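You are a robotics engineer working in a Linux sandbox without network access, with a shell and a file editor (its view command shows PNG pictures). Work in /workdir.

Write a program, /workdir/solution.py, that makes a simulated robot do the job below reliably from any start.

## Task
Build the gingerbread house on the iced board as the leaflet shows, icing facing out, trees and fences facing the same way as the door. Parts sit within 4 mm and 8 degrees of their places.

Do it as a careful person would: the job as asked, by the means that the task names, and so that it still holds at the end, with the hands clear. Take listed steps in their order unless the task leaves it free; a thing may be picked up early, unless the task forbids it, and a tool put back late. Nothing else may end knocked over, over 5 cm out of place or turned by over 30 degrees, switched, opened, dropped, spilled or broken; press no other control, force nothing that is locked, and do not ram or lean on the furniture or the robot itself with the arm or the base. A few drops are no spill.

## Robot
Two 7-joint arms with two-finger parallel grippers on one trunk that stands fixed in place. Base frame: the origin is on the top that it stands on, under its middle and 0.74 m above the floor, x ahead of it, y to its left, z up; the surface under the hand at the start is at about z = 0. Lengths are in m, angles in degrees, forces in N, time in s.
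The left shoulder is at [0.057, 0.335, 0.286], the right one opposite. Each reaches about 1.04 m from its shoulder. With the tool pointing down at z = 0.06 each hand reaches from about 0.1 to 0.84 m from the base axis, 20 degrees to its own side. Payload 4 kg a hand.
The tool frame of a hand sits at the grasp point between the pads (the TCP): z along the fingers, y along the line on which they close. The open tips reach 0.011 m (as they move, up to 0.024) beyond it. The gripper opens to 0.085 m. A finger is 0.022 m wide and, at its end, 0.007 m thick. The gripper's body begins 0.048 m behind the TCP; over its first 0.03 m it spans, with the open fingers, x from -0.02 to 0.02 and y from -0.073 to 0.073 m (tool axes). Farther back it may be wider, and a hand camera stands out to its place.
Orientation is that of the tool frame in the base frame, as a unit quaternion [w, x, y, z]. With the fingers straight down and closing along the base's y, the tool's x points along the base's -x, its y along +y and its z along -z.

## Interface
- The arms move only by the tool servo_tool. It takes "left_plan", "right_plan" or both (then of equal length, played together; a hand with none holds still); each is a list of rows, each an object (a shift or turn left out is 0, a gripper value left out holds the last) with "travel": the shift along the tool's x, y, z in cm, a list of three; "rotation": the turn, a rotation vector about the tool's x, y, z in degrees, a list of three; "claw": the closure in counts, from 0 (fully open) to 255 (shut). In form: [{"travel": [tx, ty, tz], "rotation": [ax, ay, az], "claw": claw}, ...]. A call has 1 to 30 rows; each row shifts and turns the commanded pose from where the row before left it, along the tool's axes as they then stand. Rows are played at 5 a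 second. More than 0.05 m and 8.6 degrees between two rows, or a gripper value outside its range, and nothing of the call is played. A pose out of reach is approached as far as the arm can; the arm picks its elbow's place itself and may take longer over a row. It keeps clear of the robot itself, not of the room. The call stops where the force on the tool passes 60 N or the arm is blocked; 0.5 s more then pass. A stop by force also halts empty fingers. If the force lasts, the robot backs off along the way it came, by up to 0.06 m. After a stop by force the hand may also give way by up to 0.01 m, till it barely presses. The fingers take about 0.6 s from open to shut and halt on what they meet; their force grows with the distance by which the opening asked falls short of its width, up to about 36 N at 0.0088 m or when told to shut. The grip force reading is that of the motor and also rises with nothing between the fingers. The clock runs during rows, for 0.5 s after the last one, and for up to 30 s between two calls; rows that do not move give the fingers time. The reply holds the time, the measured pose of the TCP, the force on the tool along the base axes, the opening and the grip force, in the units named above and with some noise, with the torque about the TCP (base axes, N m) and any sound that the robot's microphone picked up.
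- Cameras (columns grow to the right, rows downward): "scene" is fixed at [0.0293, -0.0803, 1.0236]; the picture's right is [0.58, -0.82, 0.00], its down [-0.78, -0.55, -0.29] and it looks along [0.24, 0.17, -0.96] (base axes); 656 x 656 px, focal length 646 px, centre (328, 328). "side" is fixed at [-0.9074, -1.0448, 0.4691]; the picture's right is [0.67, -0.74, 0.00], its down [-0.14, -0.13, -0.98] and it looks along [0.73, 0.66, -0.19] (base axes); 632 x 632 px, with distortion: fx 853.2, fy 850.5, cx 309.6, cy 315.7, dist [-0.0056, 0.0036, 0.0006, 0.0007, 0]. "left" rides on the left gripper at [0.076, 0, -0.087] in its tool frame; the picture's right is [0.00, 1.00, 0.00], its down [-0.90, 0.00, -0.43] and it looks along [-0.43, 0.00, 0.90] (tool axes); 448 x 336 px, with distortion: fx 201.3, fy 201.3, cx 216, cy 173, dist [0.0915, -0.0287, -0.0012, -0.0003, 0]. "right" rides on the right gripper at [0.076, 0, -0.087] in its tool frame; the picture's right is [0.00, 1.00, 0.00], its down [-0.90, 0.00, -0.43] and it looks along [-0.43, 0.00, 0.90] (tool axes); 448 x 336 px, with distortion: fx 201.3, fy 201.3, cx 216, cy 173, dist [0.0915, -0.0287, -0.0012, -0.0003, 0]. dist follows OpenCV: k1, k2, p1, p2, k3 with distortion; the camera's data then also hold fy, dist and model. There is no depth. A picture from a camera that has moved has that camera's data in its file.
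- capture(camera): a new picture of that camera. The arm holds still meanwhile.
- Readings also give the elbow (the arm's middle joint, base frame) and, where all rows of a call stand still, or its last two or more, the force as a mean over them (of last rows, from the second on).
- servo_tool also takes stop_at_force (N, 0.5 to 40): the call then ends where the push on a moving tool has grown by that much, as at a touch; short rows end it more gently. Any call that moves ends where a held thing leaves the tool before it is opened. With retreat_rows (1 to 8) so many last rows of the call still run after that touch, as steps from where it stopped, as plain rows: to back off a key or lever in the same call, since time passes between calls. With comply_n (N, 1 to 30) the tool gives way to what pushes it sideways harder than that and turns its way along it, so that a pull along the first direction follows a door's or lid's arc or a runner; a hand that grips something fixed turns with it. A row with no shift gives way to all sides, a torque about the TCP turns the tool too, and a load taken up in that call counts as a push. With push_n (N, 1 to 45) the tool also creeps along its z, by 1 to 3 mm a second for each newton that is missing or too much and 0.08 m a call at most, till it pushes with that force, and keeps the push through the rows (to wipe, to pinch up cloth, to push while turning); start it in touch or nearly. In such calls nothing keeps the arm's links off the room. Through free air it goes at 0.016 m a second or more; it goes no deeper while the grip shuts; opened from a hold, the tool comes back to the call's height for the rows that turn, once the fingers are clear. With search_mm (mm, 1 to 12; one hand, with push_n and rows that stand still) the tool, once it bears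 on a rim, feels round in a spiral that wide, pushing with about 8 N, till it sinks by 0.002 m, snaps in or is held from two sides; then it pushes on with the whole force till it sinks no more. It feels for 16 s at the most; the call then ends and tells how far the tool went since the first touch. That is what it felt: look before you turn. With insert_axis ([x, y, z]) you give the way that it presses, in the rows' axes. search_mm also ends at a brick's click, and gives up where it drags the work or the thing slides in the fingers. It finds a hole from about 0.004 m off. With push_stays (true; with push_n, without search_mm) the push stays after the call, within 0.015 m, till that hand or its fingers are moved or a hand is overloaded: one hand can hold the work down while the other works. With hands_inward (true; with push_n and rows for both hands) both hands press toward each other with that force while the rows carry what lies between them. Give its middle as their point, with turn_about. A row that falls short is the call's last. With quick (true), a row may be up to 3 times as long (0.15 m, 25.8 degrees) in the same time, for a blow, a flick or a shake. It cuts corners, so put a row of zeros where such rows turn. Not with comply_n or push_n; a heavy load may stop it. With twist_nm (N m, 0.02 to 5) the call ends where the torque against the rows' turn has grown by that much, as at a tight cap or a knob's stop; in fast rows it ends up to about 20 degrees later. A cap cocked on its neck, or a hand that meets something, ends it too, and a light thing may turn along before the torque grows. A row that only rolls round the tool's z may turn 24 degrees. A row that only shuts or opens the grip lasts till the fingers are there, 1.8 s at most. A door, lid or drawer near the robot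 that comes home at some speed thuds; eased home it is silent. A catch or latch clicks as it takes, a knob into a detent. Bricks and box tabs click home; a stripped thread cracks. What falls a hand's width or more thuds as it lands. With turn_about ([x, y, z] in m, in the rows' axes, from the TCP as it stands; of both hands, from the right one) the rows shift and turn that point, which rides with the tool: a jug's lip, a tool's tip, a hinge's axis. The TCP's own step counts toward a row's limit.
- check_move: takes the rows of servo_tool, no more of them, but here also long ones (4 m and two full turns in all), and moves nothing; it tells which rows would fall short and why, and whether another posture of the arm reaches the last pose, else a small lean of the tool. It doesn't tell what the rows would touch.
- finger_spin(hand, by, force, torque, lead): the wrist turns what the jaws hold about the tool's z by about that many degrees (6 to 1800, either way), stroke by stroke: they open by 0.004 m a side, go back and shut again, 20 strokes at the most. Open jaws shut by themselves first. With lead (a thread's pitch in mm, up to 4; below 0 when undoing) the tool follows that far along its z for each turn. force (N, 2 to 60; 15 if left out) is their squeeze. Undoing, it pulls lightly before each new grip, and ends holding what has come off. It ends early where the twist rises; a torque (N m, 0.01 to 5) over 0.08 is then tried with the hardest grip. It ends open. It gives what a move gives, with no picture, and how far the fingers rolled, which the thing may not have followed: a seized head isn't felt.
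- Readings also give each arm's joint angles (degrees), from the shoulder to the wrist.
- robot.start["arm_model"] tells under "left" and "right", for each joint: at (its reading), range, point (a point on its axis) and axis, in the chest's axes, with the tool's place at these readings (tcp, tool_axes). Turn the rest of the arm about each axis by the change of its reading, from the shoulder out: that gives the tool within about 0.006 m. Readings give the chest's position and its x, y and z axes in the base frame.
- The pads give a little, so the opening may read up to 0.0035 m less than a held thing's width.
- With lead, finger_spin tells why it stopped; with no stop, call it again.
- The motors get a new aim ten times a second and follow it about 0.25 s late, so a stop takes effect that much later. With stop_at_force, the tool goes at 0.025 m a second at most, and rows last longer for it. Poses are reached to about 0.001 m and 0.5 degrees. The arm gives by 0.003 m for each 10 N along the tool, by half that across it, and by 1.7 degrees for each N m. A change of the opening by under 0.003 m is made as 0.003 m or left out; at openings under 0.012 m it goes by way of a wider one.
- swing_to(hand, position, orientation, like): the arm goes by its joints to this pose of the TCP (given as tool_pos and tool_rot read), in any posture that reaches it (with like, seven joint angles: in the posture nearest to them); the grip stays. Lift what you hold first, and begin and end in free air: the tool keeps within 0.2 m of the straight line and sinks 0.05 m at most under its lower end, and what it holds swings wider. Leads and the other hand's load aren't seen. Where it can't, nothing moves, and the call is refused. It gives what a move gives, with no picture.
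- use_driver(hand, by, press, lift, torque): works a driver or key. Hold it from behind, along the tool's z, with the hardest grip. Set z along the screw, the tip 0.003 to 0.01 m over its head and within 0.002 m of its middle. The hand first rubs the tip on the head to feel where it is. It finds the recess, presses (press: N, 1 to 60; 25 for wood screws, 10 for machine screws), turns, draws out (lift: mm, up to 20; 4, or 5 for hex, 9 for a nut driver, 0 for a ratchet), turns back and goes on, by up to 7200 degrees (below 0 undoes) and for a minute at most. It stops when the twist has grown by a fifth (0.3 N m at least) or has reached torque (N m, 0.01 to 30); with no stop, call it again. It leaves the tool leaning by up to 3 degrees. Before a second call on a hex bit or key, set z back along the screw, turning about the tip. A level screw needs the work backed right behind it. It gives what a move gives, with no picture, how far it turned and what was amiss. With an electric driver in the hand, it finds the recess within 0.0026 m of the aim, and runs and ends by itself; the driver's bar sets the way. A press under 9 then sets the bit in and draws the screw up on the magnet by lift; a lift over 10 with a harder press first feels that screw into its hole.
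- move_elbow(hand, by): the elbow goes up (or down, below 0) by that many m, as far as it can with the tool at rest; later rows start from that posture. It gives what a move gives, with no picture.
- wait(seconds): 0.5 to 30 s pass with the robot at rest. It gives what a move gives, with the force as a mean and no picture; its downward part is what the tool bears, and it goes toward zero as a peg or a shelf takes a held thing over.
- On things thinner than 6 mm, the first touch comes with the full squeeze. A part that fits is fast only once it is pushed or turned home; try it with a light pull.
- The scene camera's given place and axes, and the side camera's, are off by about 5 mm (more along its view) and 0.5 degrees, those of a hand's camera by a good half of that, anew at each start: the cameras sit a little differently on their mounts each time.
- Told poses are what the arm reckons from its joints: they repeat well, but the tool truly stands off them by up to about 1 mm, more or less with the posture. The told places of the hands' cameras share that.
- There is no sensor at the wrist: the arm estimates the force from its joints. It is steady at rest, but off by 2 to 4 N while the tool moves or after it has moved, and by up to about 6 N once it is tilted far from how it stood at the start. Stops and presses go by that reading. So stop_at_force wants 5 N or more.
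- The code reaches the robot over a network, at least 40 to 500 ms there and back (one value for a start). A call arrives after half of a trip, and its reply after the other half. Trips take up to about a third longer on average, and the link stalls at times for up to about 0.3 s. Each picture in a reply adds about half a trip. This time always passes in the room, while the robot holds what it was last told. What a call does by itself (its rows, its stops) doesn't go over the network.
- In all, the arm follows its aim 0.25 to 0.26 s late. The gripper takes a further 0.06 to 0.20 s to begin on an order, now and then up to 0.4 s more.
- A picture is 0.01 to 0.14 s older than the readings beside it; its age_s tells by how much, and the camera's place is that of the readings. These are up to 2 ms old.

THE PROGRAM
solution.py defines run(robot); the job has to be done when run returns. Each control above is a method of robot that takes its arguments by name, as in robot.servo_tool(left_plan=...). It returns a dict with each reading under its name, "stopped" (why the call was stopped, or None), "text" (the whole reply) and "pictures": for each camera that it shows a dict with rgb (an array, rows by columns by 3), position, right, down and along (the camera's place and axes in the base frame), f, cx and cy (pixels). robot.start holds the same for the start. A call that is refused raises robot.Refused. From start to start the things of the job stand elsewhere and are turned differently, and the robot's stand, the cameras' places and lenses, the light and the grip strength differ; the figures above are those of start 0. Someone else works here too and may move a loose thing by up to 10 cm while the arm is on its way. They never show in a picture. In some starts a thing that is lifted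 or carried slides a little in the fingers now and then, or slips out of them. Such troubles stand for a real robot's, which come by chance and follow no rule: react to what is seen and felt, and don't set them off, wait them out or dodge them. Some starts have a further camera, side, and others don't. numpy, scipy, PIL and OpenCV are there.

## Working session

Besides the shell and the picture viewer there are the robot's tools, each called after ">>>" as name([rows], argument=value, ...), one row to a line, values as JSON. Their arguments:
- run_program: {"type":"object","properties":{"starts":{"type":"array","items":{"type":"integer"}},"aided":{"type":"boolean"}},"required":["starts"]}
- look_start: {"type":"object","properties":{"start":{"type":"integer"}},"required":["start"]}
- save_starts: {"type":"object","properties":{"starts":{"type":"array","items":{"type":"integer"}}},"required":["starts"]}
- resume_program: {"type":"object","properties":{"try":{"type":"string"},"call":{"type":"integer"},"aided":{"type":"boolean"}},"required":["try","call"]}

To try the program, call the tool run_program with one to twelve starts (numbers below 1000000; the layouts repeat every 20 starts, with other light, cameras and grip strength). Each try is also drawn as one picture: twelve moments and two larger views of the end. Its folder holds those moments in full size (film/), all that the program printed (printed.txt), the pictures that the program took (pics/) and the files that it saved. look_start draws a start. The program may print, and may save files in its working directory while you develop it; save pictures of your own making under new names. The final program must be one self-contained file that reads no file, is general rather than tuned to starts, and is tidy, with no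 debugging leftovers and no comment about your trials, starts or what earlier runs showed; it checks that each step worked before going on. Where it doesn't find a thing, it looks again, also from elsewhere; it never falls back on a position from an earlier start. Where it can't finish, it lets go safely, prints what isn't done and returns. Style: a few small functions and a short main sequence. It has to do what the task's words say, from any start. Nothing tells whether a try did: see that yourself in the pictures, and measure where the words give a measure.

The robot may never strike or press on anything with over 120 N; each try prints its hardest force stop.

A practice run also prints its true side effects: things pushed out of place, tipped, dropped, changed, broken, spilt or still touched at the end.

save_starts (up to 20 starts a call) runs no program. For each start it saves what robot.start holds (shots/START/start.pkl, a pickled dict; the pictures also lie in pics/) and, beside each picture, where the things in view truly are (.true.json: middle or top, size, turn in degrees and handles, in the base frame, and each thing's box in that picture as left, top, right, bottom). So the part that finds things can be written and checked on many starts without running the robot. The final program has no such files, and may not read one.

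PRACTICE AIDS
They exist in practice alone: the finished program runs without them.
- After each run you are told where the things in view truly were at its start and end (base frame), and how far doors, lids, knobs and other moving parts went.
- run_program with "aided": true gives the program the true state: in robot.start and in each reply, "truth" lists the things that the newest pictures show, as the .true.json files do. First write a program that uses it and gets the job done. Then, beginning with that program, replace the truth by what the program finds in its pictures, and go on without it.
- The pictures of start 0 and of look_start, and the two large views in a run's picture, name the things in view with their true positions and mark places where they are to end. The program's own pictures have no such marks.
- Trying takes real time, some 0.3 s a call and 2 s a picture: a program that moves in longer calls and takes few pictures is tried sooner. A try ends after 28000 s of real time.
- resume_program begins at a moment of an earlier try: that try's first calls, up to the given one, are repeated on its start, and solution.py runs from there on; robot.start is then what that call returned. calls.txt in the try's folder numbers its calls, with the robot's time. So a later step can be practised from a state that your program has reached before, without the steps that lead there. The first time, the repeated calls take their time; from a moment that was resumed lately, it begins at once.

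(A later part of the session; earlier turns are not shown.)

```bash
cd /workdir; sed -n 521,1000p solution.py
```

```text
    for colour in set(colours):
        own = colours == colour
        lines = pixels[own], normals[own], reach
        offset[own], clear[own] = find_icing(shot, *lines) if colour == "icing" else find_edges(shot, colour, *lines)
    weight = worth * clear / (1 + (offset / (0.3 * reach)) ** 2) / (0.5 * reach) ** 2
    return *equations(jacobian, colours, offset, weight), worth[clear & (abs(offset) < 1.2)].sum(), worth.sum()


def loosened(hessian, gradient, shot, T, slack):
    """The same equations, allowing for the camera's pose being a little off in this shot."""
    to_shape = adjoint(inv(T) @ shot.pose)
    damp = inv(np.eye(6) + hessian @ to_shape @ np.diag(slack ** 2) @ to_shape.T)
    return damp @ hessian, damp @ gradient


SLACK = spread(0.3, 0.06)


def prior_for(shape, sigma):
    to_centre = adjoint(shift(*-shape.middle))
    return to_centre.T @ np.diag(sigma ** -2.0) @ to_centre


@dataclass
class Match:
    """A fitted pose, with the numbers of outline points that meet an edge and that are in view."""
    pose: np.ndarray = None
    met: float = 0
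    due: float = 0

    @property
    def share(self):
        return self.met / max(self.due, 12)

    @property
    def evidence(self):
        return self.met - 0.5 * (self.due - self.met)


def fit(shots, shape, guess, sigma, bodies=(), reaches=(6, 4, 3, 2, 1.5, 1.5), floor=-1.0, slack=SLACK):
    """The pose near a guess (sigma: in the shape's axes) that lays the outline on the pictures' edges."""
    masks = [shot.hiding(shape, guess, bodies) for shot in shots]
    T, prior = guess, prior_for(shape, sigma)
    for reach in reaches:
        hessian, gradient, met, due = prior.copy(), prior @ twist_of(inv(T) @ guess), 0, 0
        for shot, mask in zip(shots, masks):
            h, g, m, d = measure(shot, shape, T, mask, reach, floor)
            h, g = loosened(h, g, shot, T, slack)
            hessian, gradient, met, due = hessian + h, gradient + g, met + m, due + d
        T = T @ motion(np.linalg.solve(hessian, gradient))
    return Match(T, met, due)


def best_fit(shots, shape, guesses, sigma, bodies=(), **options):
    """The best match from several first guesses."""
    fits = [fit(shots, shape, T, sigma, bodies, **options) for T in guesses]
    return max(fits, key=lambda found: found.evidence, default=Match())


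def insight(shot, shape, T, room):
    """How much a picture would tell about the pose of a shape on the board, as a normal matrix."""
    *_, colours, jacobian, worth = visible_rim(shot, shape, T, shot.hiding(shape, T, room.pieces()), room.icing)
    return equations(jacobian, colours, np.zeros(len(colours)), worth)[0]


def face_colours(shot, piece, bodies):
    """Of the face that a flat piece shows: whether it is the -y one, whether it is iced, and whether it has a red door."""
    eye = carry(inv(piece.pose), shot.pose[:3, 3])
    points = piece.shape.filling(2 * MM, 2.4 * MM) * [1, 0, 1] + [0, np.sign(eye[1]) * 3.5 * MM, 0]
    pixels = shot.pixels(points, piece.pose)
    nearer = [b for b in bodies if carry(inv(piece.pose), b.middle)[1] * np.sign(eye[1]) > 0.01]
    free = (sample(shot.covered(nearer, 1), pixels, 0) == 0) & (points[:, 2] > piece.shape.sunk + 3 * MM)
    door = free & (abs(points[:, 0]) < 8 * MM) & (abs(points[:, 2] - 31 * MM) < 9 * MM)
    icing = (sample(shot.likeness(piece.shape.colour), pixels[free]) < 0.6).sum() / max(free.sum(), 1)
    red = (sample(shot.likeness("red"), pixels[door]) > 0.5).sum() / max(door.sum(), 1)
    return eye[1] < 0, icing, red


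def calibrate(shots, board):
    """Adjust the cameras' mounts and the board's pose to all these pictures of the board."""
    cameras = list(dict.fromkeys(shot.camera for shot in shots))
    masks, guess = [shot.covered([]) for shot in shots], board
    prior = np.concatenate([spread([20, 20, 0.7], [0.1, 0.1, 5])] + [c.doubt for c in cameras]) ** -2.0
    for reach in (9, 7, 5, 3, 2, 1.5, 1.5):
        drift = np.concatenate([twist_of(inv(board) @ guess)] + [-twist_of(c.mount) for c in cameras])
        hessian, gradient = np.diag(prior), prior * drift
        for shot, mask in zip(shots, masks):
            h, g = loosened(*measure(shot, BOARD, board, mask, reach)[:2], shot, board, SLACK)
            link, k = np.eye(6, len(prior)), 6 + 6 * cameras.index(shot.camera)
            link[:, k:k + 6] = -adjoint(inv(board) @ shot.pose)
            hessian, gradient = hessian + link.T @ h @ link, gradient + link.T @ g
        steps = np.linalg.solve(hessian, gradient).reshape(-1, 6)
        board = board @ motion(steps[0])
        for camera, step in zip(cameras, steps[1:]):
            camera.mount = camera.mount @ motion(step)
    return board


def balance_white(shots, board):
    """Take each camera's white from the board."""
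    for camera in {shot.camera for shot in shots}:
        colours = []
        for shot in (shot for shot in shots if shot.camera is camera):
            pixels = shot.pixels(BOARD.probes()[0], board)
            pixels = pixels[sample(shot.covered([]), pixels, 0) == 0]
            colours.append(np.column_stack([sample(shot.rgb[..., c], pixels) for c in range(3)]))
            shot.maps = {}
        colours = np.concatenate(colours)
        if len(colours) > 20:
            camera.white = np.median(colours, axis=0) / np.median(colours[:, 1])


CELL = 3 * MM
TABLE = np.stack(np.meshgrid(np.arange(-0.2, 0.85, CELL), np.arange(-0.8, 0.8, CELL), indexing="ij"), -1)


class Overlay:
    """Several pictures laid over each other on level planes above the table."""

    def __init__(self, shots, bodies=()):
        self.shots, self.layers = shots, {}
        self.clear = [1.0 - shot.covered(bodies, 1).astype(np.float32) for shot in shots]

    def votes(self, images, z):
        """Per cell at this height: the sum of the images over the views that see it, and their number."""
        total, count = 0, 0
        coarse, cells = np.insert(TABLE[::4, ::4], 2, z, axis=-1), np.indices(TABLE.shape[:2], np.float32)[::-1] / 4
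        for shot, image, clear in zip(self.shots, images, self.clear):
            pixels = cv2.remap(shot.pixels(coarse).astype(np.float32), *cells, cv2.INTER_LINEAR, borderMode=cv2.BORDER_REPLICATE)
            seen = cv2.remap(clear, pixels, None, cv2.INTER_NEAREST)
            total, count = total + seen * cv2.remap(image, pixels, None, cv2.INTER_LINEAR), count + seen
        return total, count

    def layer(self, colour, z):
        key = colour, round(z / 0.006) * 0.006
        if key not in self.layers:
            total, count = self.votes([shot.filled(colour) for shot in self.shots], key[1])
            self.layers[key] = (total / count.clip(min(1.5, len(self.shots)))) ** 2
        return self.layers[key]

    def clutter(self):
        """Points up to a hand's height at which most of the views do not see the bare table."""
        images, points, standing = [shot.bare() for shot in self.shots], [], True
        for z in np.arange(0.006, 0.11, 0.012):
            total, count = self.votes(images, z)
            standing = standing & (total < 0.4 * count)
            solid = cv2.morphologyEx(standing.astype(np.uint8), cv2.MORPH_OPEN, np.ones((4, 4), np.uint8))[::2, ::2] > 0
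            points.append(np.insert(TABLE[::2, ::2][solid], 2, z, 1))
        return np.concatenate(points)

    def search(self, shape, rest, count, floor=0.0, angles=np.arange(0, 360, 5), where=True):
        """The likeliest poses of a shape that lies as in rest, at any place and heading."""
        inside, outside, colours = shape.probes()
        centre = carry(rest, shape.middle) * [1, 1, 0]
        inside, outside = carry(rest, inside) - centre, carry(rest, outside) - centre
        keep = inside[:, 2] > floor
        inside, outside, colours = inside[keep], outside[keep], colours[keep]
        core = np.argmin(norm(inside[:, :2], axis=1) + (colours != shape.colour))
        near = np.ones((2 * int(norm(inside[core, :2]) / CELL) + 1,) * 2, np.uint8)
        likely = (cv2.dilate(self.layer(colours[core], inside[core, 2]), near) > 0.3) & where
        likely[:50], likely[-40:], likely[:, :50], likely[:, -50:] = 0, 0, 0, 0
        if likely.sum() > 12000:
            likely[::2], likely[:, ::2] = 0, 0
        cells = np.flatnonzero(likely)
        turns, score = np.array([turn("z", a)[:2, :3] for a in angles]), np.zeros((len(angles), len(cells)), np.float32)
        for points, weight in ((inside, 1.0), (outside, -1.0)):
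            for point, colour in zip(points, colours):
                offsets = np.round(turns @ point / CELL).astype(int) @ [TABLE.shape[1], 1]
                score += weight / len(points) * self.layer(colour, max(point[2], 0)).take(cells + offsets[:, None], mode="clip")
        places, found = TABLE.reshape(-1, 2)[cells], []
        while len(found) < count and score.size and score.max() > 0.05:
            a, c = np.unravel_index(score.argmax(), score.shape)
            found.append(shift(*places[c]) @ turn("z", angles[a]) @ shift(*-centre) @ rest)
            period = 360 if shape in (BOARD, LOLLIPOP) else 180
            alike = abs((angles - angles[a] + period / 2) % period - period / 2) < 25
            score[np.ix_(alike, norm(places - places[c], axis=1) < 0.02)] = 0
            score[:, norm(places - places[c], axis=1) < 0.05] *= 0.8 if shape is LOLLIPOP else 1
        return found


# ---------------------------------------------------------------- arms

class Trouble(Exception):
    """A step did not go as it should."""


LENS = frame(np.column_stack([[0, 1, 0], unit([-0.902, 0, -0.431]), unit([-0.431, 0, 0.902])]), (0.076, 0, -0.087))
HAND_BALLS = np.array([(0.084, 0, -0.103, 0.03), (0.06, 0, -0.12, 0.025), (-0.04, 0, -0.11, 0.028), (0, 0, -0.12, 0.046),
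                       (0.055, 0.025, -0.165, 0.032), (0.055, -0.025, -0.165, 0.032)])
OPEN = 0.085


def between(A, B, count):
    """Poses along the straight line from A to B."""
    spin = twist_of(inv(A) @ B)[3:]
    return np.array([frame(A[:3, :3] @ Rotation.from_rotvec(spin * t).as_matrix(), A[:3, 3] + t * (B - A)[:3, 3])
                     for t in np.arange(1, count + 1) / count])


def viewpoint(target, distance, heading, tilt, roll):
    """The tool pose whose camera looks at a point toward a heading, tilted from straight down."""
    sight = turn("z", heading) @ turn("y", -tilt) @ DOWN @ turn("z", 90 + roll) @ shift(z=-distance)
    return shift(*target) @ sight @ turn("x", -13) @ inv(LENS)


class Kinematics:
    def __init__(self, model, chest):
        self.at, self.limits = np.array(model["at"]), np.array(model["range"])
        self.points, self.axes = np.array(model["point"]) + chest, unit(model["axis"])
        self.tool = frame(np.array(model["tool_axes"]).T, model["tcp"] + chest)
        self.repertoire = self.low_postures(300000)

    def low_postures(self, count):
        """Of so many postures drawn at random, the easy ones that have the camera low over the table, with its poses."""
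        draw = np.random.default_rng(0)
        q = draw.uniform([-70, -20, 0, 15, 0, 0, -165], [105, 85, 0, 142, 0, 0, 165], (count, 7))
        q[:, [2, 4, 5]] = draw.normal(0, [25, 45, 40], (count, 3))
        q[:, 5] += 180 - q[:, 1] - q[:, 3]
        lenses = np.concatenate([self.chain(some)[2] for some in np.array_split(q, 30)]) @ LENS
        keep = (abs(lenses[:, 2, 3] - 0.2) < 0.12) & (self.slack(q).min(1) > 10)
        return q[keep], lenses[keep]

    def chain(self, q):
        """The joints' places and axes and the tool's pose, for rows of joint angles."""
        R, t, points, axes = np.tile(np.eye(3), (len(q), 1, 1)), np.zeros((len(q), 3)), [], []
        for point, axis, angle in zip(self.points, self.axes, np.radians(q - self.at).T[..., None, None]):
            points.append(R @ point + t)
            axes.append(R @ axis)
            K = np.cross(axis, np.eye(3)).T
            R = R @ (np.eye(3) + np.sin(angle) * K + (1 - np.cos(angle)) * (K @ K))
            t = points[-1] - R @ point
        tool = np.tile(np.eye(4), (len(q), 1, 1))
        tool[:, :3, :3], tool[:, :3, 3] = R, t
        return np.stack(points, 1), np.stack(axes, 1), tool @ self.tool

    def solve(self, goals, q, rounds=25):
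        """Joint angles near q that reach the goals, and which of them do."""
        q = np.array(q, float)
        for _ in range(rounds):
            points, axes, tool = self.chain(q)
            error = np.c_[(goals - tool)[:, :3, 3], 0.15 * np.cross(tool[:, :3, :3], goals[:, :3, :3], axis=1).sum(2)]
            J = np.concatenate([np.cross(axes, tool[:, None, :3, 3] - points), 0.3 * axes], 2)
            step = np.degrees(J @ np.linalg.solve(J.transpose(0, 2, 1) @ J + 1e-4 * np.eye(6), error[..., None]))[..., 0]
            q += step / (abs(step).max(1, keepdims=True) / 20).clip(1)
            q[:, 1::2] = q[:, 1::2].clip(*self.limits[1::2].T)
        return q, (norm(error, axis=1) < 0.5 * MM) & ((tool * goals)[:, :3, :3].sum((1, 2)) > 2)

    def slack(self, q):
        return np.minimum(q - self.limits[:, 0], self.limits[:, 1] - q)

    def strain(self, q):
        """How awkward postures are: near the joints' ends, twisted, or with a low elbow."""
        slack = self.slack(q)
        cost = (((35 - slack).clip(0) / 25) ** 2).sum(1) + 0.3 * ((q[:, [2, 4]] / 90) ** 2).sum(1)
        cost += ((0.55 - self.chain(q)[0][:, 3, 2]).clip(0) / 0.1) ** 2 + ((15 - q[:, 5]).clip(0) / 20) ** 2
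        return np.where((slack > [8, 8, 8, 3, 8, 4, 10]).all(1), cost, np.inf)

    def postures(self, goals):
        """For each goal the least awkward joint angles and their strain (infinite if out of reach)."""
        swivels = np.array([0, 25, -25, 55, -55, 90, -90])
        goals = np.repeat(goals, len(swivels), 0)
        swivel = np.resize(swivels, len(goals))
        wrist = goals[:, :3, 3] - 0.31 * goals[:, :3, 2] - self.points[1]
        q = np.tile([0.0, 25, 0, 100, 0, 60, 0], (len(goals), 1))
        q[:, 0] = np.degrees(np.arctan2(wrist[:, 1], wrist[:, 0])) * self.axes[0, 2] + 0.75 * swivel
        q[:, 2] = swivel
        _, axes, tool = self.chain(q)
        q[:, 6] = np.degrees(np.arctan2((np.cross(tool[:, :3, 0], goals[:, :3, 0]) * axes[:, 6]).sum(1),
                                        (tool[:, :3, 0] * goals[:, :3, 0]).sum(1)))
        q, reached = self.solve(goals, q)
        q = (q + 180) % 360 - 180
        strain = np.where(reached, self.strain(q), np.inf).reshape(-1, len(swivels))
        best = strain.argmin(1)
        return q[best + len(swivels) * np.arange(len(best))], strain.min(1)

    def balls(self, q):
        """Balls (x, y, z, radius) that enclose the upper arm, forearm and wrist."""
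        points = self.chain(q)[0]
        parts = [np.insert(points[:, a] + t * (points[:, b] - points[:, a]), 3, radius, 1)
                 for a, b, radius, n in ((1, 3, 0.06, 9), (3, 5, 0.052, 8), (5, 6, 0.048, 6))
                 for t in np.linspace(0, 1, n)]
        return np.stack(parts, 1)


def hand_balls(tools, gap):
    """Balls that enclose the whole hand, for each tool pose."""
    fingers = [(0, s * (gap / 2 + y), z, r) for s in (-1, 1) for y, z, r in ((0.004, 0.005, 0.02), (0.015, -0.045, 0.035))]
    balls = np.r_[HAND_BALLS, fingers]
    return np.array([np.c_[carry(T, balls[:, :3]), balls[:, 3]] for T in tools])


def load_balls(tools, load):
    """Small balls on a load (a body in the tool frame, or None), for each tool pose."""
    points = [carry(T @ load.pose, load.shape.skin[::5]) for T in tools] if load else [np.zeros((0, 3))]
    return np.insert(np.concatenate(points), 3, 0.002, 1)


def ball_gap(first, second):
    first, second = first.reshape(-1, 1, 4), second.reshape(1, -1, 4)
    return (norm(first[..., :3] - second[..., :3], axis=2) - first[..., 3] - second[..., 3]).min()


class Room:
    """Where everything is known to stand, and the grasps at which a hand met something (bumps).

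    Travelling hands keep out of unseen, as loose things may be anywhere in it.
    """

    def __init__(self):
        self.post, self.loose, self.built, self.bumps = Body(POST, np.eye(4)), [], [], []
        self.fixed, self.board, self.unseen, self.clutter = [self.post], None, None, None

    @property
    def icing(self):
        """The height under which a piece on the board can't be told from its slot."""
        return self.board.pose[2, 3] + 2 * MM

    def pieces(self, but=None):
        return [piece for piece in self.loose + self.built if piece is not but]

    def bodies(self, but=None):
        return [body for body in self.fixed + [self.board] if body] + self.pieces(but)

    @contextmanager
    def without(self, piece):
        lists = self.loose, self.built
        self.loose, self.built = [[p for p in pieces if p is not piece] for pieces in lists]
        yield
        self.loose, self.built = lists

    def build_in(self, piece, step):
        piece.step = step
        self.loose.remove(piece)
        self.built.append(piece)

    def move_board(self, pose):
        for piece in self.built:
            piece.pose = pose @ inv(self.board.pose) @ piece.pose
        self.board.pose = pose

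    def off_clutter(self, balls):
        """Each ball's distance from the things that are seen but not known."""
        return self.clutter.query(balls[:, :3], distance_upper_bound=0.12)[0] - balls[:, 3] - 0.005

    def clearance(self, balls, travelling=False):
        """The least distance between these balls and anything in the room."""
        if travelling or self.clutter is None:
            return distance_from(self.bodies() + [self.unseen] * bool(self.unseen), balls)
        return min(distance_from(self.bodies(), balls), self.off_clutter(balls).min())


def distance_from(bodies, balls, table=True):
    """The least distance, up to 0.05 m, between balls and these bodies or the table."""
    least = min(0.05, (balls[:, 2] - balls[:, 3]).min() if table else 1)
    for body in bodies:
        local = carry(inv(body.pose), balls[:, :3])
        near = norm(np.maximum(body.shape.low - local, local - body.shape.high).clip(0), axis=1) - balls[:, 3] < least
        if near.any():
            least = min(least, (body.shape.distance(local[near]) - balls[near, 3]).min())
    return least


class Arm:
    def __init__(self, robot, side, room):
        self.robot, self.side, self.room = robot, side, room
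        self.kin = Kinematics(robot.start["arm_model"][side], np.array(robot.start["chest position"]))
        self.column = np.array([(*self.kin.points[0, :2], z, 0.055 + 0.015 * (z > 0.27)) for z in np.arange(0, 0.72, 0.05)])
        self.stand = self.column[:6]
        self.camera, self.other, self.load, self.source = Camera(spread(3, 0.4)), None, None, None
        self.note(robot.start)
        self.aim, self.claw = self.tool, 0

    def note(self, reply):
        w, x, y, z = reply[self.side + "_tool_rot"]
        self.tool = frame(Rotation.from_quat([x, y, z, w]).as_matrix(), reply[self.side + "_tool_pos"])
        self.q, self.gap = np.array(reply[self.side + "_joint angles"]), reply[self.side + "_finger_gap"]
        self.grip = reply[self.side + "_finger_force"]
        return reply["stopped"]

    @contextmanager
    def supposing(self, gap):
        actual, self.gap = self.gap, gap
        yield
        self.gap = actual

    def hand(self):
        return Body(gripper(round(self.gap / MM)), self.tool)

    def bulk(self):
        """Balls that enclose this arm, its stand and its hand as they are now."""
        return np.r_[self.stand, self.balls([self.tool], self.q[None], self.gap)[0]]

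    def outline(self, tools, q, gap):
        """Balls on the arm and the gripper at these poses, with a margin that grows away from the finger tips."""
        skin = gripper(round(gap / MM)).skin
        margins = 0.05 * (reach_of_tips(gap) - skin[:, 2])
        balls = self.balls(tools, q, gap)[:, :-4].reshape(-1, 4)
        return np.concatenate([balls + [0, 0, 0, 0.004]] + [np.c_[carry(T, skin), margins] for T in tools])

    def off_itself(self, tools, q):
        """The least distance of the hand from its own stand and upper arm at these poses."""
        pairs = zip(hand_balls(tools, self.gap), self.kin.balls(q))
        return min(ball_gap(hand, np.r_[self.stand, links[:7]]) for hand, links in pairs) - 0.005

    def balls(self, tools, q, gap):
        """Balls that enclose the arm and its hand at these poses."""
        return np.concatenate([self.kin.balls(q), hand_balls(tools, gap)], 1)

    def off_other(self, tools, q, parked=False):
        """The least distance at these poses from the other arm, as it is now or when it is parked."""
        return ball_gap(self.balls(tools, q, self.gap), self.other.column if parked else self.other.bulk())

    def clearance(self, tools, q, travelling=False, load=None):
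        """The least distance of the arm and its load from the room at these poses."""
        least = min(self.room.clearance(self.outline(tools, q, self.gap), travelling), self.off_itself(tools, q))
        return min(least, self.room.clearance(load_balls(tools, load))) if load else least

    def glide(self, *goals, step=0.04, **options):
        """Move straight through these poses; tells why the move was stopped, if it was."""
        rows, last = [], self.aim
        for goal in goals:
            distance, angle = apart(last, goal)
            for pose in between(last, goal, int(max(distance / step, angle / 8)) + 1):
                d, last = twist_of(inv(last) @ pose), pose
                rows.append({"travel": (d[:3] * 100).tolist(), "rotation": np.degrees(d[3:]).tolist()})
        for i in range(0, len(rows), 30):
            stopped = self.note(self.robot.servo_tool(**{self.side + "_plan": rows[i:i + 30]}, **options))
            if stopped:
                self.aim = self.tool
                return stopped
        self.aim = goals[-1]
        return None

    def move(self, *goals, **options):
        stopped = self.glide(*goals, **options)
        if stopped:
            raise Trouble(f"the {self.side} arm was stopped: {stopped}")

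    def settle(self, goal):
        """Bring the load's foot closely to where this tool pose has it, making up for what the arm falls short."""
        self.move(shift(*(self.aim - self.tool)[:3, 3] / 2) @ goal)
        for _ in range(3):
            short = ((goal - self.tool) @ self.load.pose)[:3, 3]
            if norm(short) > 0.3 * MM:
                self.move(shift(*0.8 * short) @ self.aim)

    def fingers(self, gap):
        claw = min(round(255 * (1 - gap / OPEN)), 255)
        if claw != self.claw:
            self.claw = claw
            self.note(self.robot.servo_tool(**{self.side + "_plan": [{"claw": claw}]}))

    def pinch(self, width):
        """Close lightly on a brittle thing.

        The fingers often stop short, so they close anew till the grip will do. About a millimetre under the width
        the grip leaps, so they go that far only as a last resort.
        """
        self.fingers(width)
        goes = [(2 / 3, enough) for enough in np.linspace(2.4, 1.2, 10)] + [(mm, 0.8) for mm in (1, 1, 1, 1, 4 / 3, 5 / 3, 2)]
        for k, (under, enough) in enumerate(goes):
            if self.grip > 1.5 and self.gap > width + 0.55 * MM:
                break
            self.fingers(width + (5 + k % 3) * MM)
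            self.fingers(width - under * MM)
            if self.grip > enough:
                break

    def holding(self):
        """Whether the fingers press on something; a low reading is taken anew, as a light grip is near the noise."""
        for _ in range(4):
            if self.grip > 0.6:
                return True
            self.note(self.robot.wait(seconds=0.5))
        return False

    def swing(self, tools, way):
        """Go by the joints to the last of these poses, in shorter swings if the whole one is refused."""
        x, y, z, w = Rotation.from_matrix(tools[-1][:3, :3]).as_quat()
        try:
```

```bash
cd /workdir; sed -n 1001,1420p solution.py
```

```text
            stopped = self.note(self.robot.swing_to(hand=self.side, position=tools[-1][:3, 3].tolist(),
                                                    orientation=[w, x, y, z], like=way[-1].tolist()))
        except self.robot.Refused:
            if len(way) < 2:
                raise
            half = len(way) // 2
            self.swing(tools[:half], way[:half])
            return self.swing(tools[half:], way[half:])
        self.aim = self.tool if stopped else tools[-1]
        if stopped:
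            raise Trouble(f"the {self.side} arm was stopped: {stopped}")

    def look(self):
        data = self.robot.capture(camera=self.side)["pictures"][self.side]
        shot = Shot(data, self.camera, [self.hand(), self.other.hand()], np.r_[self.bulk()[:15], self.other.bulk()[:-4]])
        return shot

    def imagine(self, tool, hands, balls=np.zeros((0, 4))):
        """What a picture from a tool pose would cover, with the grippers and these balls standing as given."""
        shot = Shot(self.robot.start["pictures"][self.side], self.camera, hands, balls)
        shot.told = tool @ LENS
        return shot

    def follow(self, q, poses):
        """The joint angles at these poses when they are reached one by one from q, or None."""
        way = [q]
        for pose in poses:
            q, reached = self.kin.solve(pose[None], way[-1][None], 10)
            if not reached[0] or self.kin.slack(q).min() < 2:
                return None
            way.append(q[0])
        return np.array(way[1:])

    def lifted(self, pose, q, height, load):
        """A clear pose at this height over a pose, if need be drawn toward the middle, and its joint angles; or None."""
        inward = unit([0.3 - pose[0, 3], 0.4 * self.stand[0, 1] - pose[1, 3], 0])
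        for aside in (0, 0.04, 0.08):
            line = between(pose, shift(*(max(0, height - pose[2, 3]) * UP + aside * inward)) @ pose, 4)
            way = self.follow(q, line)
            if way is not None and self.clearance(line[-1:], way[-1:], True, load) > 0.01:
                balls = np.r_[self.outline(line, way, self.gap), load_balls(line, load)]
                if distance_from(self.room.bodies(), balls) > (0.002 if aside else -0.004):
                    return line[-1], way[-1]
        return None

    def between_stops(self, first, last):
        """Tool poses and joint angles on the way by the joints from one stop to the next."""
        way = np.linspace(first[1], last[1], 3 + int(abs(last[1] - first[1]).max() / 7))
        tools = self.kin.chain(way)[2]
        tools[[0, -1]] = first[0], last[0]
        return tools, way

    def is_clear(self, stops, load, alone):
        """Whether the way by these stops has room enough, or about as much as its ends have."""
        tools, way = map(np.concatenate, zip(*map(self.between_stops, stops, stops[1:])))
        ends = tools[[0, -1]], way[[0, -1]]
        least = min(0.002, self.off_other(tools[:1], way[:1], alone) - 0.001)
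        if self.off_other(tools, way, alone) < np.clip(self.off_other(*ends, alone) - 0.004, least, 0.015):
            return False
        return self.clearance(tools, way, True, load) > np.clip(self.clearance(*ends, True, load) - 0.005, 0.008, 0.02)

    def route(self, start, q_start, goal, q_goal, load=None, alone=False):
        """The stops (pose, joint angles) of a clear way between two poses: as low as may be, or else with the arm drawn in."""
        ends = []
        for height in (0, 0.17, 0.2, 0.23, 0.27, 0.32):
            first = self.lifted(start, q_start, height, load)
            last = first and self.lifted(goal, q_goal, height, load)
            if last:
                ends.append((first, last))
                if self.is_clear(ends[-1], load, alone):
                    return ends[-1]
        for (first, last), share, fold in product(ends[::-2], (0.5, 0.75, 0.25, 1, 0), ((0, 104), (20, 85), (-14, 120))):
            q = first[1] + share * (last[1] - first[1])
            q[1:6] = fold[0], 0, fold[1], 0, 180 - sum(fold)
            stops = first, (self.kin.chain(q[None])[2][0], q), last
            if self.is_clear(stops, load, alone):
                return stops
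        return None

    def travel(self, goal, q):
        """Take the hand and its load to a pose; tells whether there was a way."""
        stops = self.route(self.aim, self.q, goal, q, self.load)
        if stops is None:
            return False
        if apart(self.aim, stops[0][0])[0] > 0.003:
            self.move(stops[0][0], step=0.025)
        try:
            for tools, way in map(self.between_stops, stops, stops[1:]):
                legs = 1 + int(norm(np.diff(tools[:, :3, 3], axis=0), axis=1).sum() / 0.45)
                for leg in np.array_split(np.arange(1, len(way)), min(legs, len(way) - 1)):
                    self.swing(tools[leg], way[leg])
        except self.robot.Refused:
            return False
        if apart(self.aim, goal)[0] > 0.001:
            self.move(goal, step=0.025)
        return apart(self.tool, goal)[0] < 0.005

    def go_to_any(self, goals, costs=0.0, margin=0.015):
        """Go to the handiest of these poses that is clear; tells whether there was one."""
        goals = np.array(goals)
        postures, strain = self.kin.postures(goals)
        total = strain + costs + abs(postures - self.q).max(1) / 150
        least = min(0.02, self.other.off_other([self.other.tool], self.other.q[None], True) - 0.005)
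        for i in np.argsort(total)[:np.isfinite(total).sum()][:150]:
            pose, q = goals[[i]], postures[[i]]
            if self.off_other(pose, q) > least and self.clearance(pose, q) > margin and self.travel(pose[0], q[0]):
                return True
        return False

    def view(self, target, distance, heading, tilt, asides=(0, 25, -25, 60, -60, 120, -120, 180), steep=(1, 0.4)):
        """A picture of a point, from as near to this direction as the room allows, or None."""
        options = np.array(list(product((0, 0.05), asides, steep, (0, 90, 180, 270))))
        goals = [viewpoint(target, distance + far, heading + aside, tilt * s, roll) for far, aside, s, roll in options]
        costs = 20 * options[:, 0] + (abs(options[:, 1]) / 60 + 1 - options[:, 2]) * tilt / 20
        sights = [np.linspace([*target, 0], [*(goal @ LENS)[:3, 3], 0], 16) for goal in goals]
        costs += [4 * ramp(distance_from([self.room.post], sight, False), 0.018, 0) for sight in sights]
        return self.look() if self.go_to_any(goals, costs) else None

    def park(self):
        """Go out to the side, clear of the work and of the other arm."""
        side = np.sign(self.kin.points[0, 1])
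        goals = [shift(0.2, 0.6 * side, 0.26) @ turn("z", a) @ DOWN for a in range(0, 360, 45)]
        return apart(self.tool, goals[0])[0] < 0.02 or self.go_to_any(goals)

    def clear_the_way(self):
        """Have the other arm park, if need be after this one; tells whether it has."""
        return self.other.park() or (self.park() and self.other.park())


# ---------------------------------------------------------------- finding things

KIT = {GABLE: 2, SLAB: 2, WALL: 2, FENCE: 2, TREE: 2, CHIMNEY: 1, LOLLIPOP: 1}


def play_in_hand(load):
    """How far a load may be from where it is thought to be: it slides and pivots between the pads, but hardly else."""
    across = abs(load.pose[1, :3]) > 0.9
    if load.shape is LOLLIPOP:
        return spread(np.where(across, 0.6, 1.5), 2)
    return spread(np.where(across, 0.6, 3), np.where(across, 6, 0.1 if load.shape.flat else 0.5))


def fit_resting(shots, part, guess, bodies):
    """Fit a piece that keeps its height and its tilt."""
    axes = abs(guess[:3, :3].T)
    sigma = spread(axes @ [4, 4, 0.4], axes @ [0.2, 0.2, 5])
    return fit(shots, part, guess, sigma, bodies, floor=part.flat * 0.021)


def overlap(first, second):
    points = carry(inv(first.pose) @ second.pose, second.shape.filling(3 * MM))
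    return first.shape.distance(points).min() < MM


class Site:
    """The robot's arms and cameras, and the room as far as they have seen it."""

    def __init__(self, robot):
        self.robot, self.room, self.camera = robot, Room(), Camera(spread(8, 0.6))
        self.arms = [Arm(robot, side, self.room) for side in ("left", "right")]
        self.arms[0].other, self.arms[1].other = self.arms[::-1]
        self.surveyed = self.up_to_date = False

    def overview(self):
        data = self.robot.capture(camera="scene")["pictures"]["scene"]
        shot = Shot(data, self.camera, [], np.concatenate([arm.bulk() for arm in self.arms]) * [1, 1, 1, 1.15])
        return shot

    def find_board(self, shots, sigma):
        """The board's pose. Each picture judges the guesses by itself, as the cameras may not yet agree."""
        guesses = Overlay(shots).search(BOARD, shift(z=0.018), 4) + [body.pose for body in [self.room.board] if body]
        found, built = Match(), self.room.built
        for guess in guesses:
            views = [fit([shot], BOARD, guess, sigma, built) for shot in shots]
            found = max(found, Match(guess, sum(v.met for v in views), sum(v.due for v in views)), key=lambda m: m.evidence)
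        if found.met:
            found.pose = fit(shots, BOARD, found.pose, sigma, built, reaches=(9, 6, 4, 3, 2, 2)).pose
        return found

    def get_bearings(self, offset):
        """Draw the hands back, and find the board and the leaflet behind it well enough to move about."""
        scene = [self.overview()]
        for arm in self.arms:
            if offset:
                arm.go_to_any([shift(0.3 + offset, 0.55 * arm.stand[0, 1] + offset, 0.29) @ DOWN])
            else:
                arm.move(frame(arm.tool[:3, :3], (min(arm.tool[0, 3], 0.36), arm.tool[1, 3], 0.29)))
        hands = [arm.look() for arm in self.arms]
        for arm in self.arms:
            arm.park()
        scene.append(self.overview())
        for shots in (scene, hands):
            found = self.find_board(shots, spread(9, [0.5, 0.5, 5]))
            if found.share > 0.7:
                break
        else:
            raise Trouble("the board is not to be seen")
        board = self.room.board = Body(BOARD, found.pose)
        far_edge = carry(board.pose, BOARD.skin)[:, 0].max()
        behind = (TABLE[..., 0] > far_edge + 0.04) & (abs(TABLE[..., 1] - board.middle[1]) < 0.35)
        guesses = Overlay(shots, [board]).search(LEAFLET, np.eye(4), 5, 0, np.arange(-16, 17, 2), behind)
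        found = best_fit(shots, LEAFLET, guesses, spread([9, 9, 2], [0.5, 0.5, 5]), [board])
        if found.share < 0.3:
            raise Trouble("the leaflet is not to be seen")
        self.room.fixed[1:] = Body(LEAFLET, found.pose), Body(WINDOW_WALL, found.pose)
        self.room.unseen = Body(UNSEEN, found.pose)
        return shots

    def tour(self, offset):
        """Pictures of the board from close by, and of the table on both sides of it."""
        near, wide = [], []
        for arm, side in zip(self.arms, (1, -1)):
            arm.clear_the_way()
            near += [arm.view(self.room.board.pose[:3, 3], 0.24, -side * heading, tilt)
                     for heading, tilt in ((90, 32), (45, 10), (-15, 32))]
            wide += [arm.view((x + offset, side * (y + offset), 0), 0.33, 0, 12)
                     for x, y in ((0.17, 0.12), (0.38, 0.22), (0.38, 0.45), (0.17, 0.45))]
        self.arms[1].park()
        return [shot for shot in near if shot], [shot for shot in wide if shot]

    def first_survey(self, offset):
        """Find the board, true the cameras up against it, and find the pieces."""
        first, room = self.get_bearings(offset), self.room
        near, wide = self.tour(offset)
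        found = self.find_board(near, spread([9, 9, 1], [0.1, 0.1, 5]))
        if found.share < 0.7:
            raise Trouble("the board is not to be seen")
        if first[0].camera is self.camera:
            correction = found.pose @ inv(room.board.pose)
            self.camera.mount = inv(first[0].told) @ correction @ first[0].told
            for body in room.fixed[1:] + [room.unseen]:
                body.pose = correction @ body.pose
        shots = first + near + wide
        room.board.pose = calibrate(shots, found.pose)
        balance_white(shots, room.board.pose)
        self.take_stock(shots[1:])
        self.surveyed = True

    def survey(self, offset):
        """Look everywhere again, as things are not where they were."""
        room = self.room
        room.clutter = None
        near, wide = self.tour(offset)
        shots = [self.overview()] + near + wide
        found = self.find_board(shots, spread([9, 9, 0.3], [0.05, 0.05, 5]))
        if found.share < 0.5:
            raise Trouble("the board is not to be seen")
        room.move_board(found.pose)
        self.take_stock(shots)

    def take_stock(self, shots):
        """Find the pieces that are still loose, and whatever else stands on the table."""
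        room = self.room
        overlay, former, room.loose = Overlay(shots, room.fixed[:2] + room.built), room.loose, []
        for part, count in KIT.items():
            count -= sum(piece.shape is part for piece in room.built)
            if part is LOLLIPOP:
                overlay = Overlay(shots, room.fixed[:2] + room.pieces())
            guesses = overlay.search(part, part.rest, count + 5, part.flat * 0.02) if count else []
            guesses += [piece.pose for piece in former if piece.shape is part]
            fits = [fit_resting(shots, part, T, room.pieces()) for T in guesses]
            for found in sorted(fits, key=lambda found: -found.share):
                piece = Body(part, found.pose, found.share)
                if count and found.share > 0.45 and not any(overlap(piece, other) for other in room.pieces()):
                    room.loose.append(piece)
                    count -= 1
        room.clutter = cKDTree(Overlay(shots, room.fixed[:2] + [room.board] + room.pieces()).clutter())

    def refit(self, piece, shot, trust):
        """Make sure that a loose piece is still in its place, and correct its pose by this picture as far as trusted."""
        found = fit_resting([shot], piece.shape, piece.pose, self.room.pieces(piece))
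        distance, angle = apart(piece.pose @ shift(*piece.shape.middle), found.pose @ shift(*piece.shape.middle))
        if found.share < 0.52 * piece.share or distance > 9 * MM or angle > 12:
            raise Trouble(f"the {piece.shape.name} is not where it was")
        piece.pose = piece.pose @ motion(twist_of(inv(piece.pose) @ found.pose) * trust)

    def close_view(self, target, *direction):
        for arm in sorted(self.arms, key=lambda arm: norm(arm.stand[0, :2] - target[:2])):
            shot = arm.clear_the_way() and arm.view(target, *direction)
            if shot:
                return shot
        raise Trouble("no hand can get a close look")

    def shows_door(self, piece):
        """Look at the faces of a flat piece, and turn its pose so that the icing is toward -y; tells whether it has a door."""
        for way in np.sign(piece.pose[0, 1]) * np.array([1, -1]):
            heading = np.degrees(np.arctan2(way * piece.pose[1, 1], way * piece.pose[0, 1]))
            shot = self.close_view(piece.middle, 0.24, heading, 42, (15, -15, 40, -40), (1, 0.7))
            self.refit(piece, shot, [0.5, 0, 0, 0, 0, 0])
            front, icing, red = face_colours(shot, piece, self.room.pieces(piece))
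            if icing > 0.1:
                piece.pose = piece.pose @ turn("z", 0 if front else 180)
                return red > 0.5
        raise Trouble(f"the icing of the {piece.shape.name} is not to be seen")

    def true_up(self, shots, bodies):
        """True pictures up against the board, whose place is taken as the first of them has it."""
        room = self.room
        level, free = spread([4, 4, 0.2], [0.03, 0.03, 2]), spread(2, 0.25)
        board = fit(shots, BOARD, room.board.pose, level, bodies, slack=spread(1, 0.2)).pose
        board = fit(shots[:1], BOARD, board, level / 2, bodies, (4, 2, 1.5)).pose
        views = [fit([shot], BOARD, board, free, bodies, slack=np.zeros(6)) for shot in shots]
        if sum(view.met - 0.4 * view.due for view in views) < 0:
            raise Trouble("the board is not where it was")
        room.move_board(board)
        for shot, view in zip(shots, views):
            shot.nudge = inv(shot.pose) @ board @ inv(view.pose) @ shot.pose
        return shots

    def regard(self, worker, piece, sigma):
        """The pose of a piece on or over the board, measured against the board."""
        room, part, guess = self.room, piece.shape, piece.pose
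        shots = self.true_up([worker.look(), worker.other.look()], room.pieces(piece) + [piece])
        found = fit(shots, part, guess, sigma, room.pieces(piece), floor=room.icing)
        if found.met < 0.7 * found.due - 3:
            slid = [guess @ shift(*part.middle) @ shift(x, 0, z) @ turn("y", a) @ shift(*-part.middle)
                    for x in (0, -0.007, 0.007) for z in (0, -0.007, 0.006, 0.012) for a in (0, -14, 14)]
            other = best_fit(shots, part, slid, sigma, room.pieces(piece), floor=room.icing)
            if other.share > 0.65 and other.evidence > found.evidence + 12:
                found = other
        if found.met < 0.4 * found.due - 6:
            raise Trouble(f"the {part.name} is not to be seen where it should be")
        return found.pose

    def look_over(self):
        """Measure the built pieces anew from three sides; tells which of them are not to be seen."""
        room, unseen = self.room, []
        house, heading = carry(room.board.pose, (0, 0, 0.03)), np.degrees(np.arctan2(*room.board.pose[1::-1, 0]))
        shots = [self.close_view(house + 0.03 * np.cos(np.radians(a)) * -room.board.pose[:3, 0], 0.25, heading + a, 35)
                 for a in (0, 90, 180)]
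        self.true_up(shots, room.pieces())
        for piece in room.built:
            leans = [piece.pose @ turn("x", a) for a in ((0, -4, 4) if piece.shape.flat else (0,))]
            found = best_fit(shots, piece.shape, leans, spread(1.5, [3, 1, 1]), room.pieces(piece), floor=room.icing)
            if found.evidence > 10 and piece.shape is not WALL:
                piece.pose = found.pose
            elif found.met < 0.35 * found.due - 6:
                unseen.append(piece)
        return unseen


# ---------------------------------------------------------------- the leaflet, and how to carry out a step of it

@dataclass(eq=False)
class Way:
    """A piece's poses from its seat: down to just over it, and then into the mouth of its slot."""
    approach: list
    dip: list


@dataclass(eq=False)
class Step:
    """A piece's seat on the board, the ways that lead there, and the turns that leave it alike."""
    name: str
    part: Part
    seat: np.ndarray
    ways: list
    turns: tuple = (0,)
    door: bool = False
    aside: bool = False


def up(mm, heading=0):
    return shift(z=mm * MM) @ turn("z", heading)


def corner_first(half_length, tilt):
    """Ways that dip one corner into the slot and slide it to the end, so that the other corner must fit."""
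    def pose(side, along, height, share):
        corner = side * half_length * MM
        return shift(corner + side * along * MM, 0, height * MM) @ turn("y", side * tilt * share) @ shift(-corner)

    return [Way([pose(s, -2.2, 38, 1), pose(s, -2.2, 17, 1)],
                [pose(s, -2.2, 14, 1), pose(s, -2.2, 9.3, 1), pose(s, 1.2, 9.3, 1), pose(s, 1.8, 6.5, 0), up(6)])
            for s in (1, -1)]


def leaflet_steps():
    def slot(x, y, heading=0):
        return shift(x * MM, y * MM, -12 * MM) @ turn("z", heading)

    def roof(side):
        return slot(0, 35, 90 - 90 * side) @ shift(52 * MM, 0, 61 * MM) @ turn("y", 40) @ shift(x=-34.2 * MM) @ turn("z", 90)

    between_gables = [Way([up(85, a), up(40, a), up(40), up(18)], [up(14), up(8)]) for a in (25, -25)]
    sides = (("left", -1), ("right", 1))
    return [Step("door gable", GABLE, slot(0, -10), corner_first(45, 3.5), door=True),
            Step("window gable", GABLE, slot(0, 80, 180), corner_first(45, 3.5)),
            *[Step(f"{name} wall", WALL, slot(41.5 * s, 35, 90 * s), between_gables) for name, s in sides],
            *[Step(f"{name} roof slab", SLAB, roof(s), [Way([up(30), up(12)], [up(4), up(2)])], (0, 180)) for name, s in sides],
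            Step("chimney", CHIMNEY, slot(0, 35) @ up(103), [Way([up(35), up(10)], [up(5), up(3)])], (0, 180)),
            *[Step(f"{name} tree", TREE, slot(66 * s, -52), corner_first(9, 13)) for name, s in sides],
            Step("lollipop", LOLLIPOP, slot(26, -52), [Way([up(40), up(18)], [up(14), up(8)])], tuple(range(0, 360, 15))),
            *[Step(f"{name} fence", FENCE, slot(52 * s, -94), corner_first(30, 5)) for name, s in sides]]


@dataclass(eq=False)
class Plan:
    """held: the piece in the tool frame; seat and way as in a step; above: the shift by which the piece is lifted;
    q_pick, q_seat and q_entry: joint angles over the piece, at its seat and over its seat."""
    cost: float
    arm: Arm
    held: np.ndarray
    width: float
    seat: np.ndarray
    way: Way
    q_pick: np.ndarray
    q_seat: np.ndarray
    q_entry: np.ndarray = None
    above: np.ndarray = None


def tilt_of(T):
    """The angle between a pose's z and the vertical."""
    return np.degrees(np.arccos(abs(T[..., 2, 2]).clip(max=1)))


def grasps(piece, holds, bumps):
    """The tool poses that take these holds of a piece, each with the width there and how awkward it is."""
    for grip in holds:
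```

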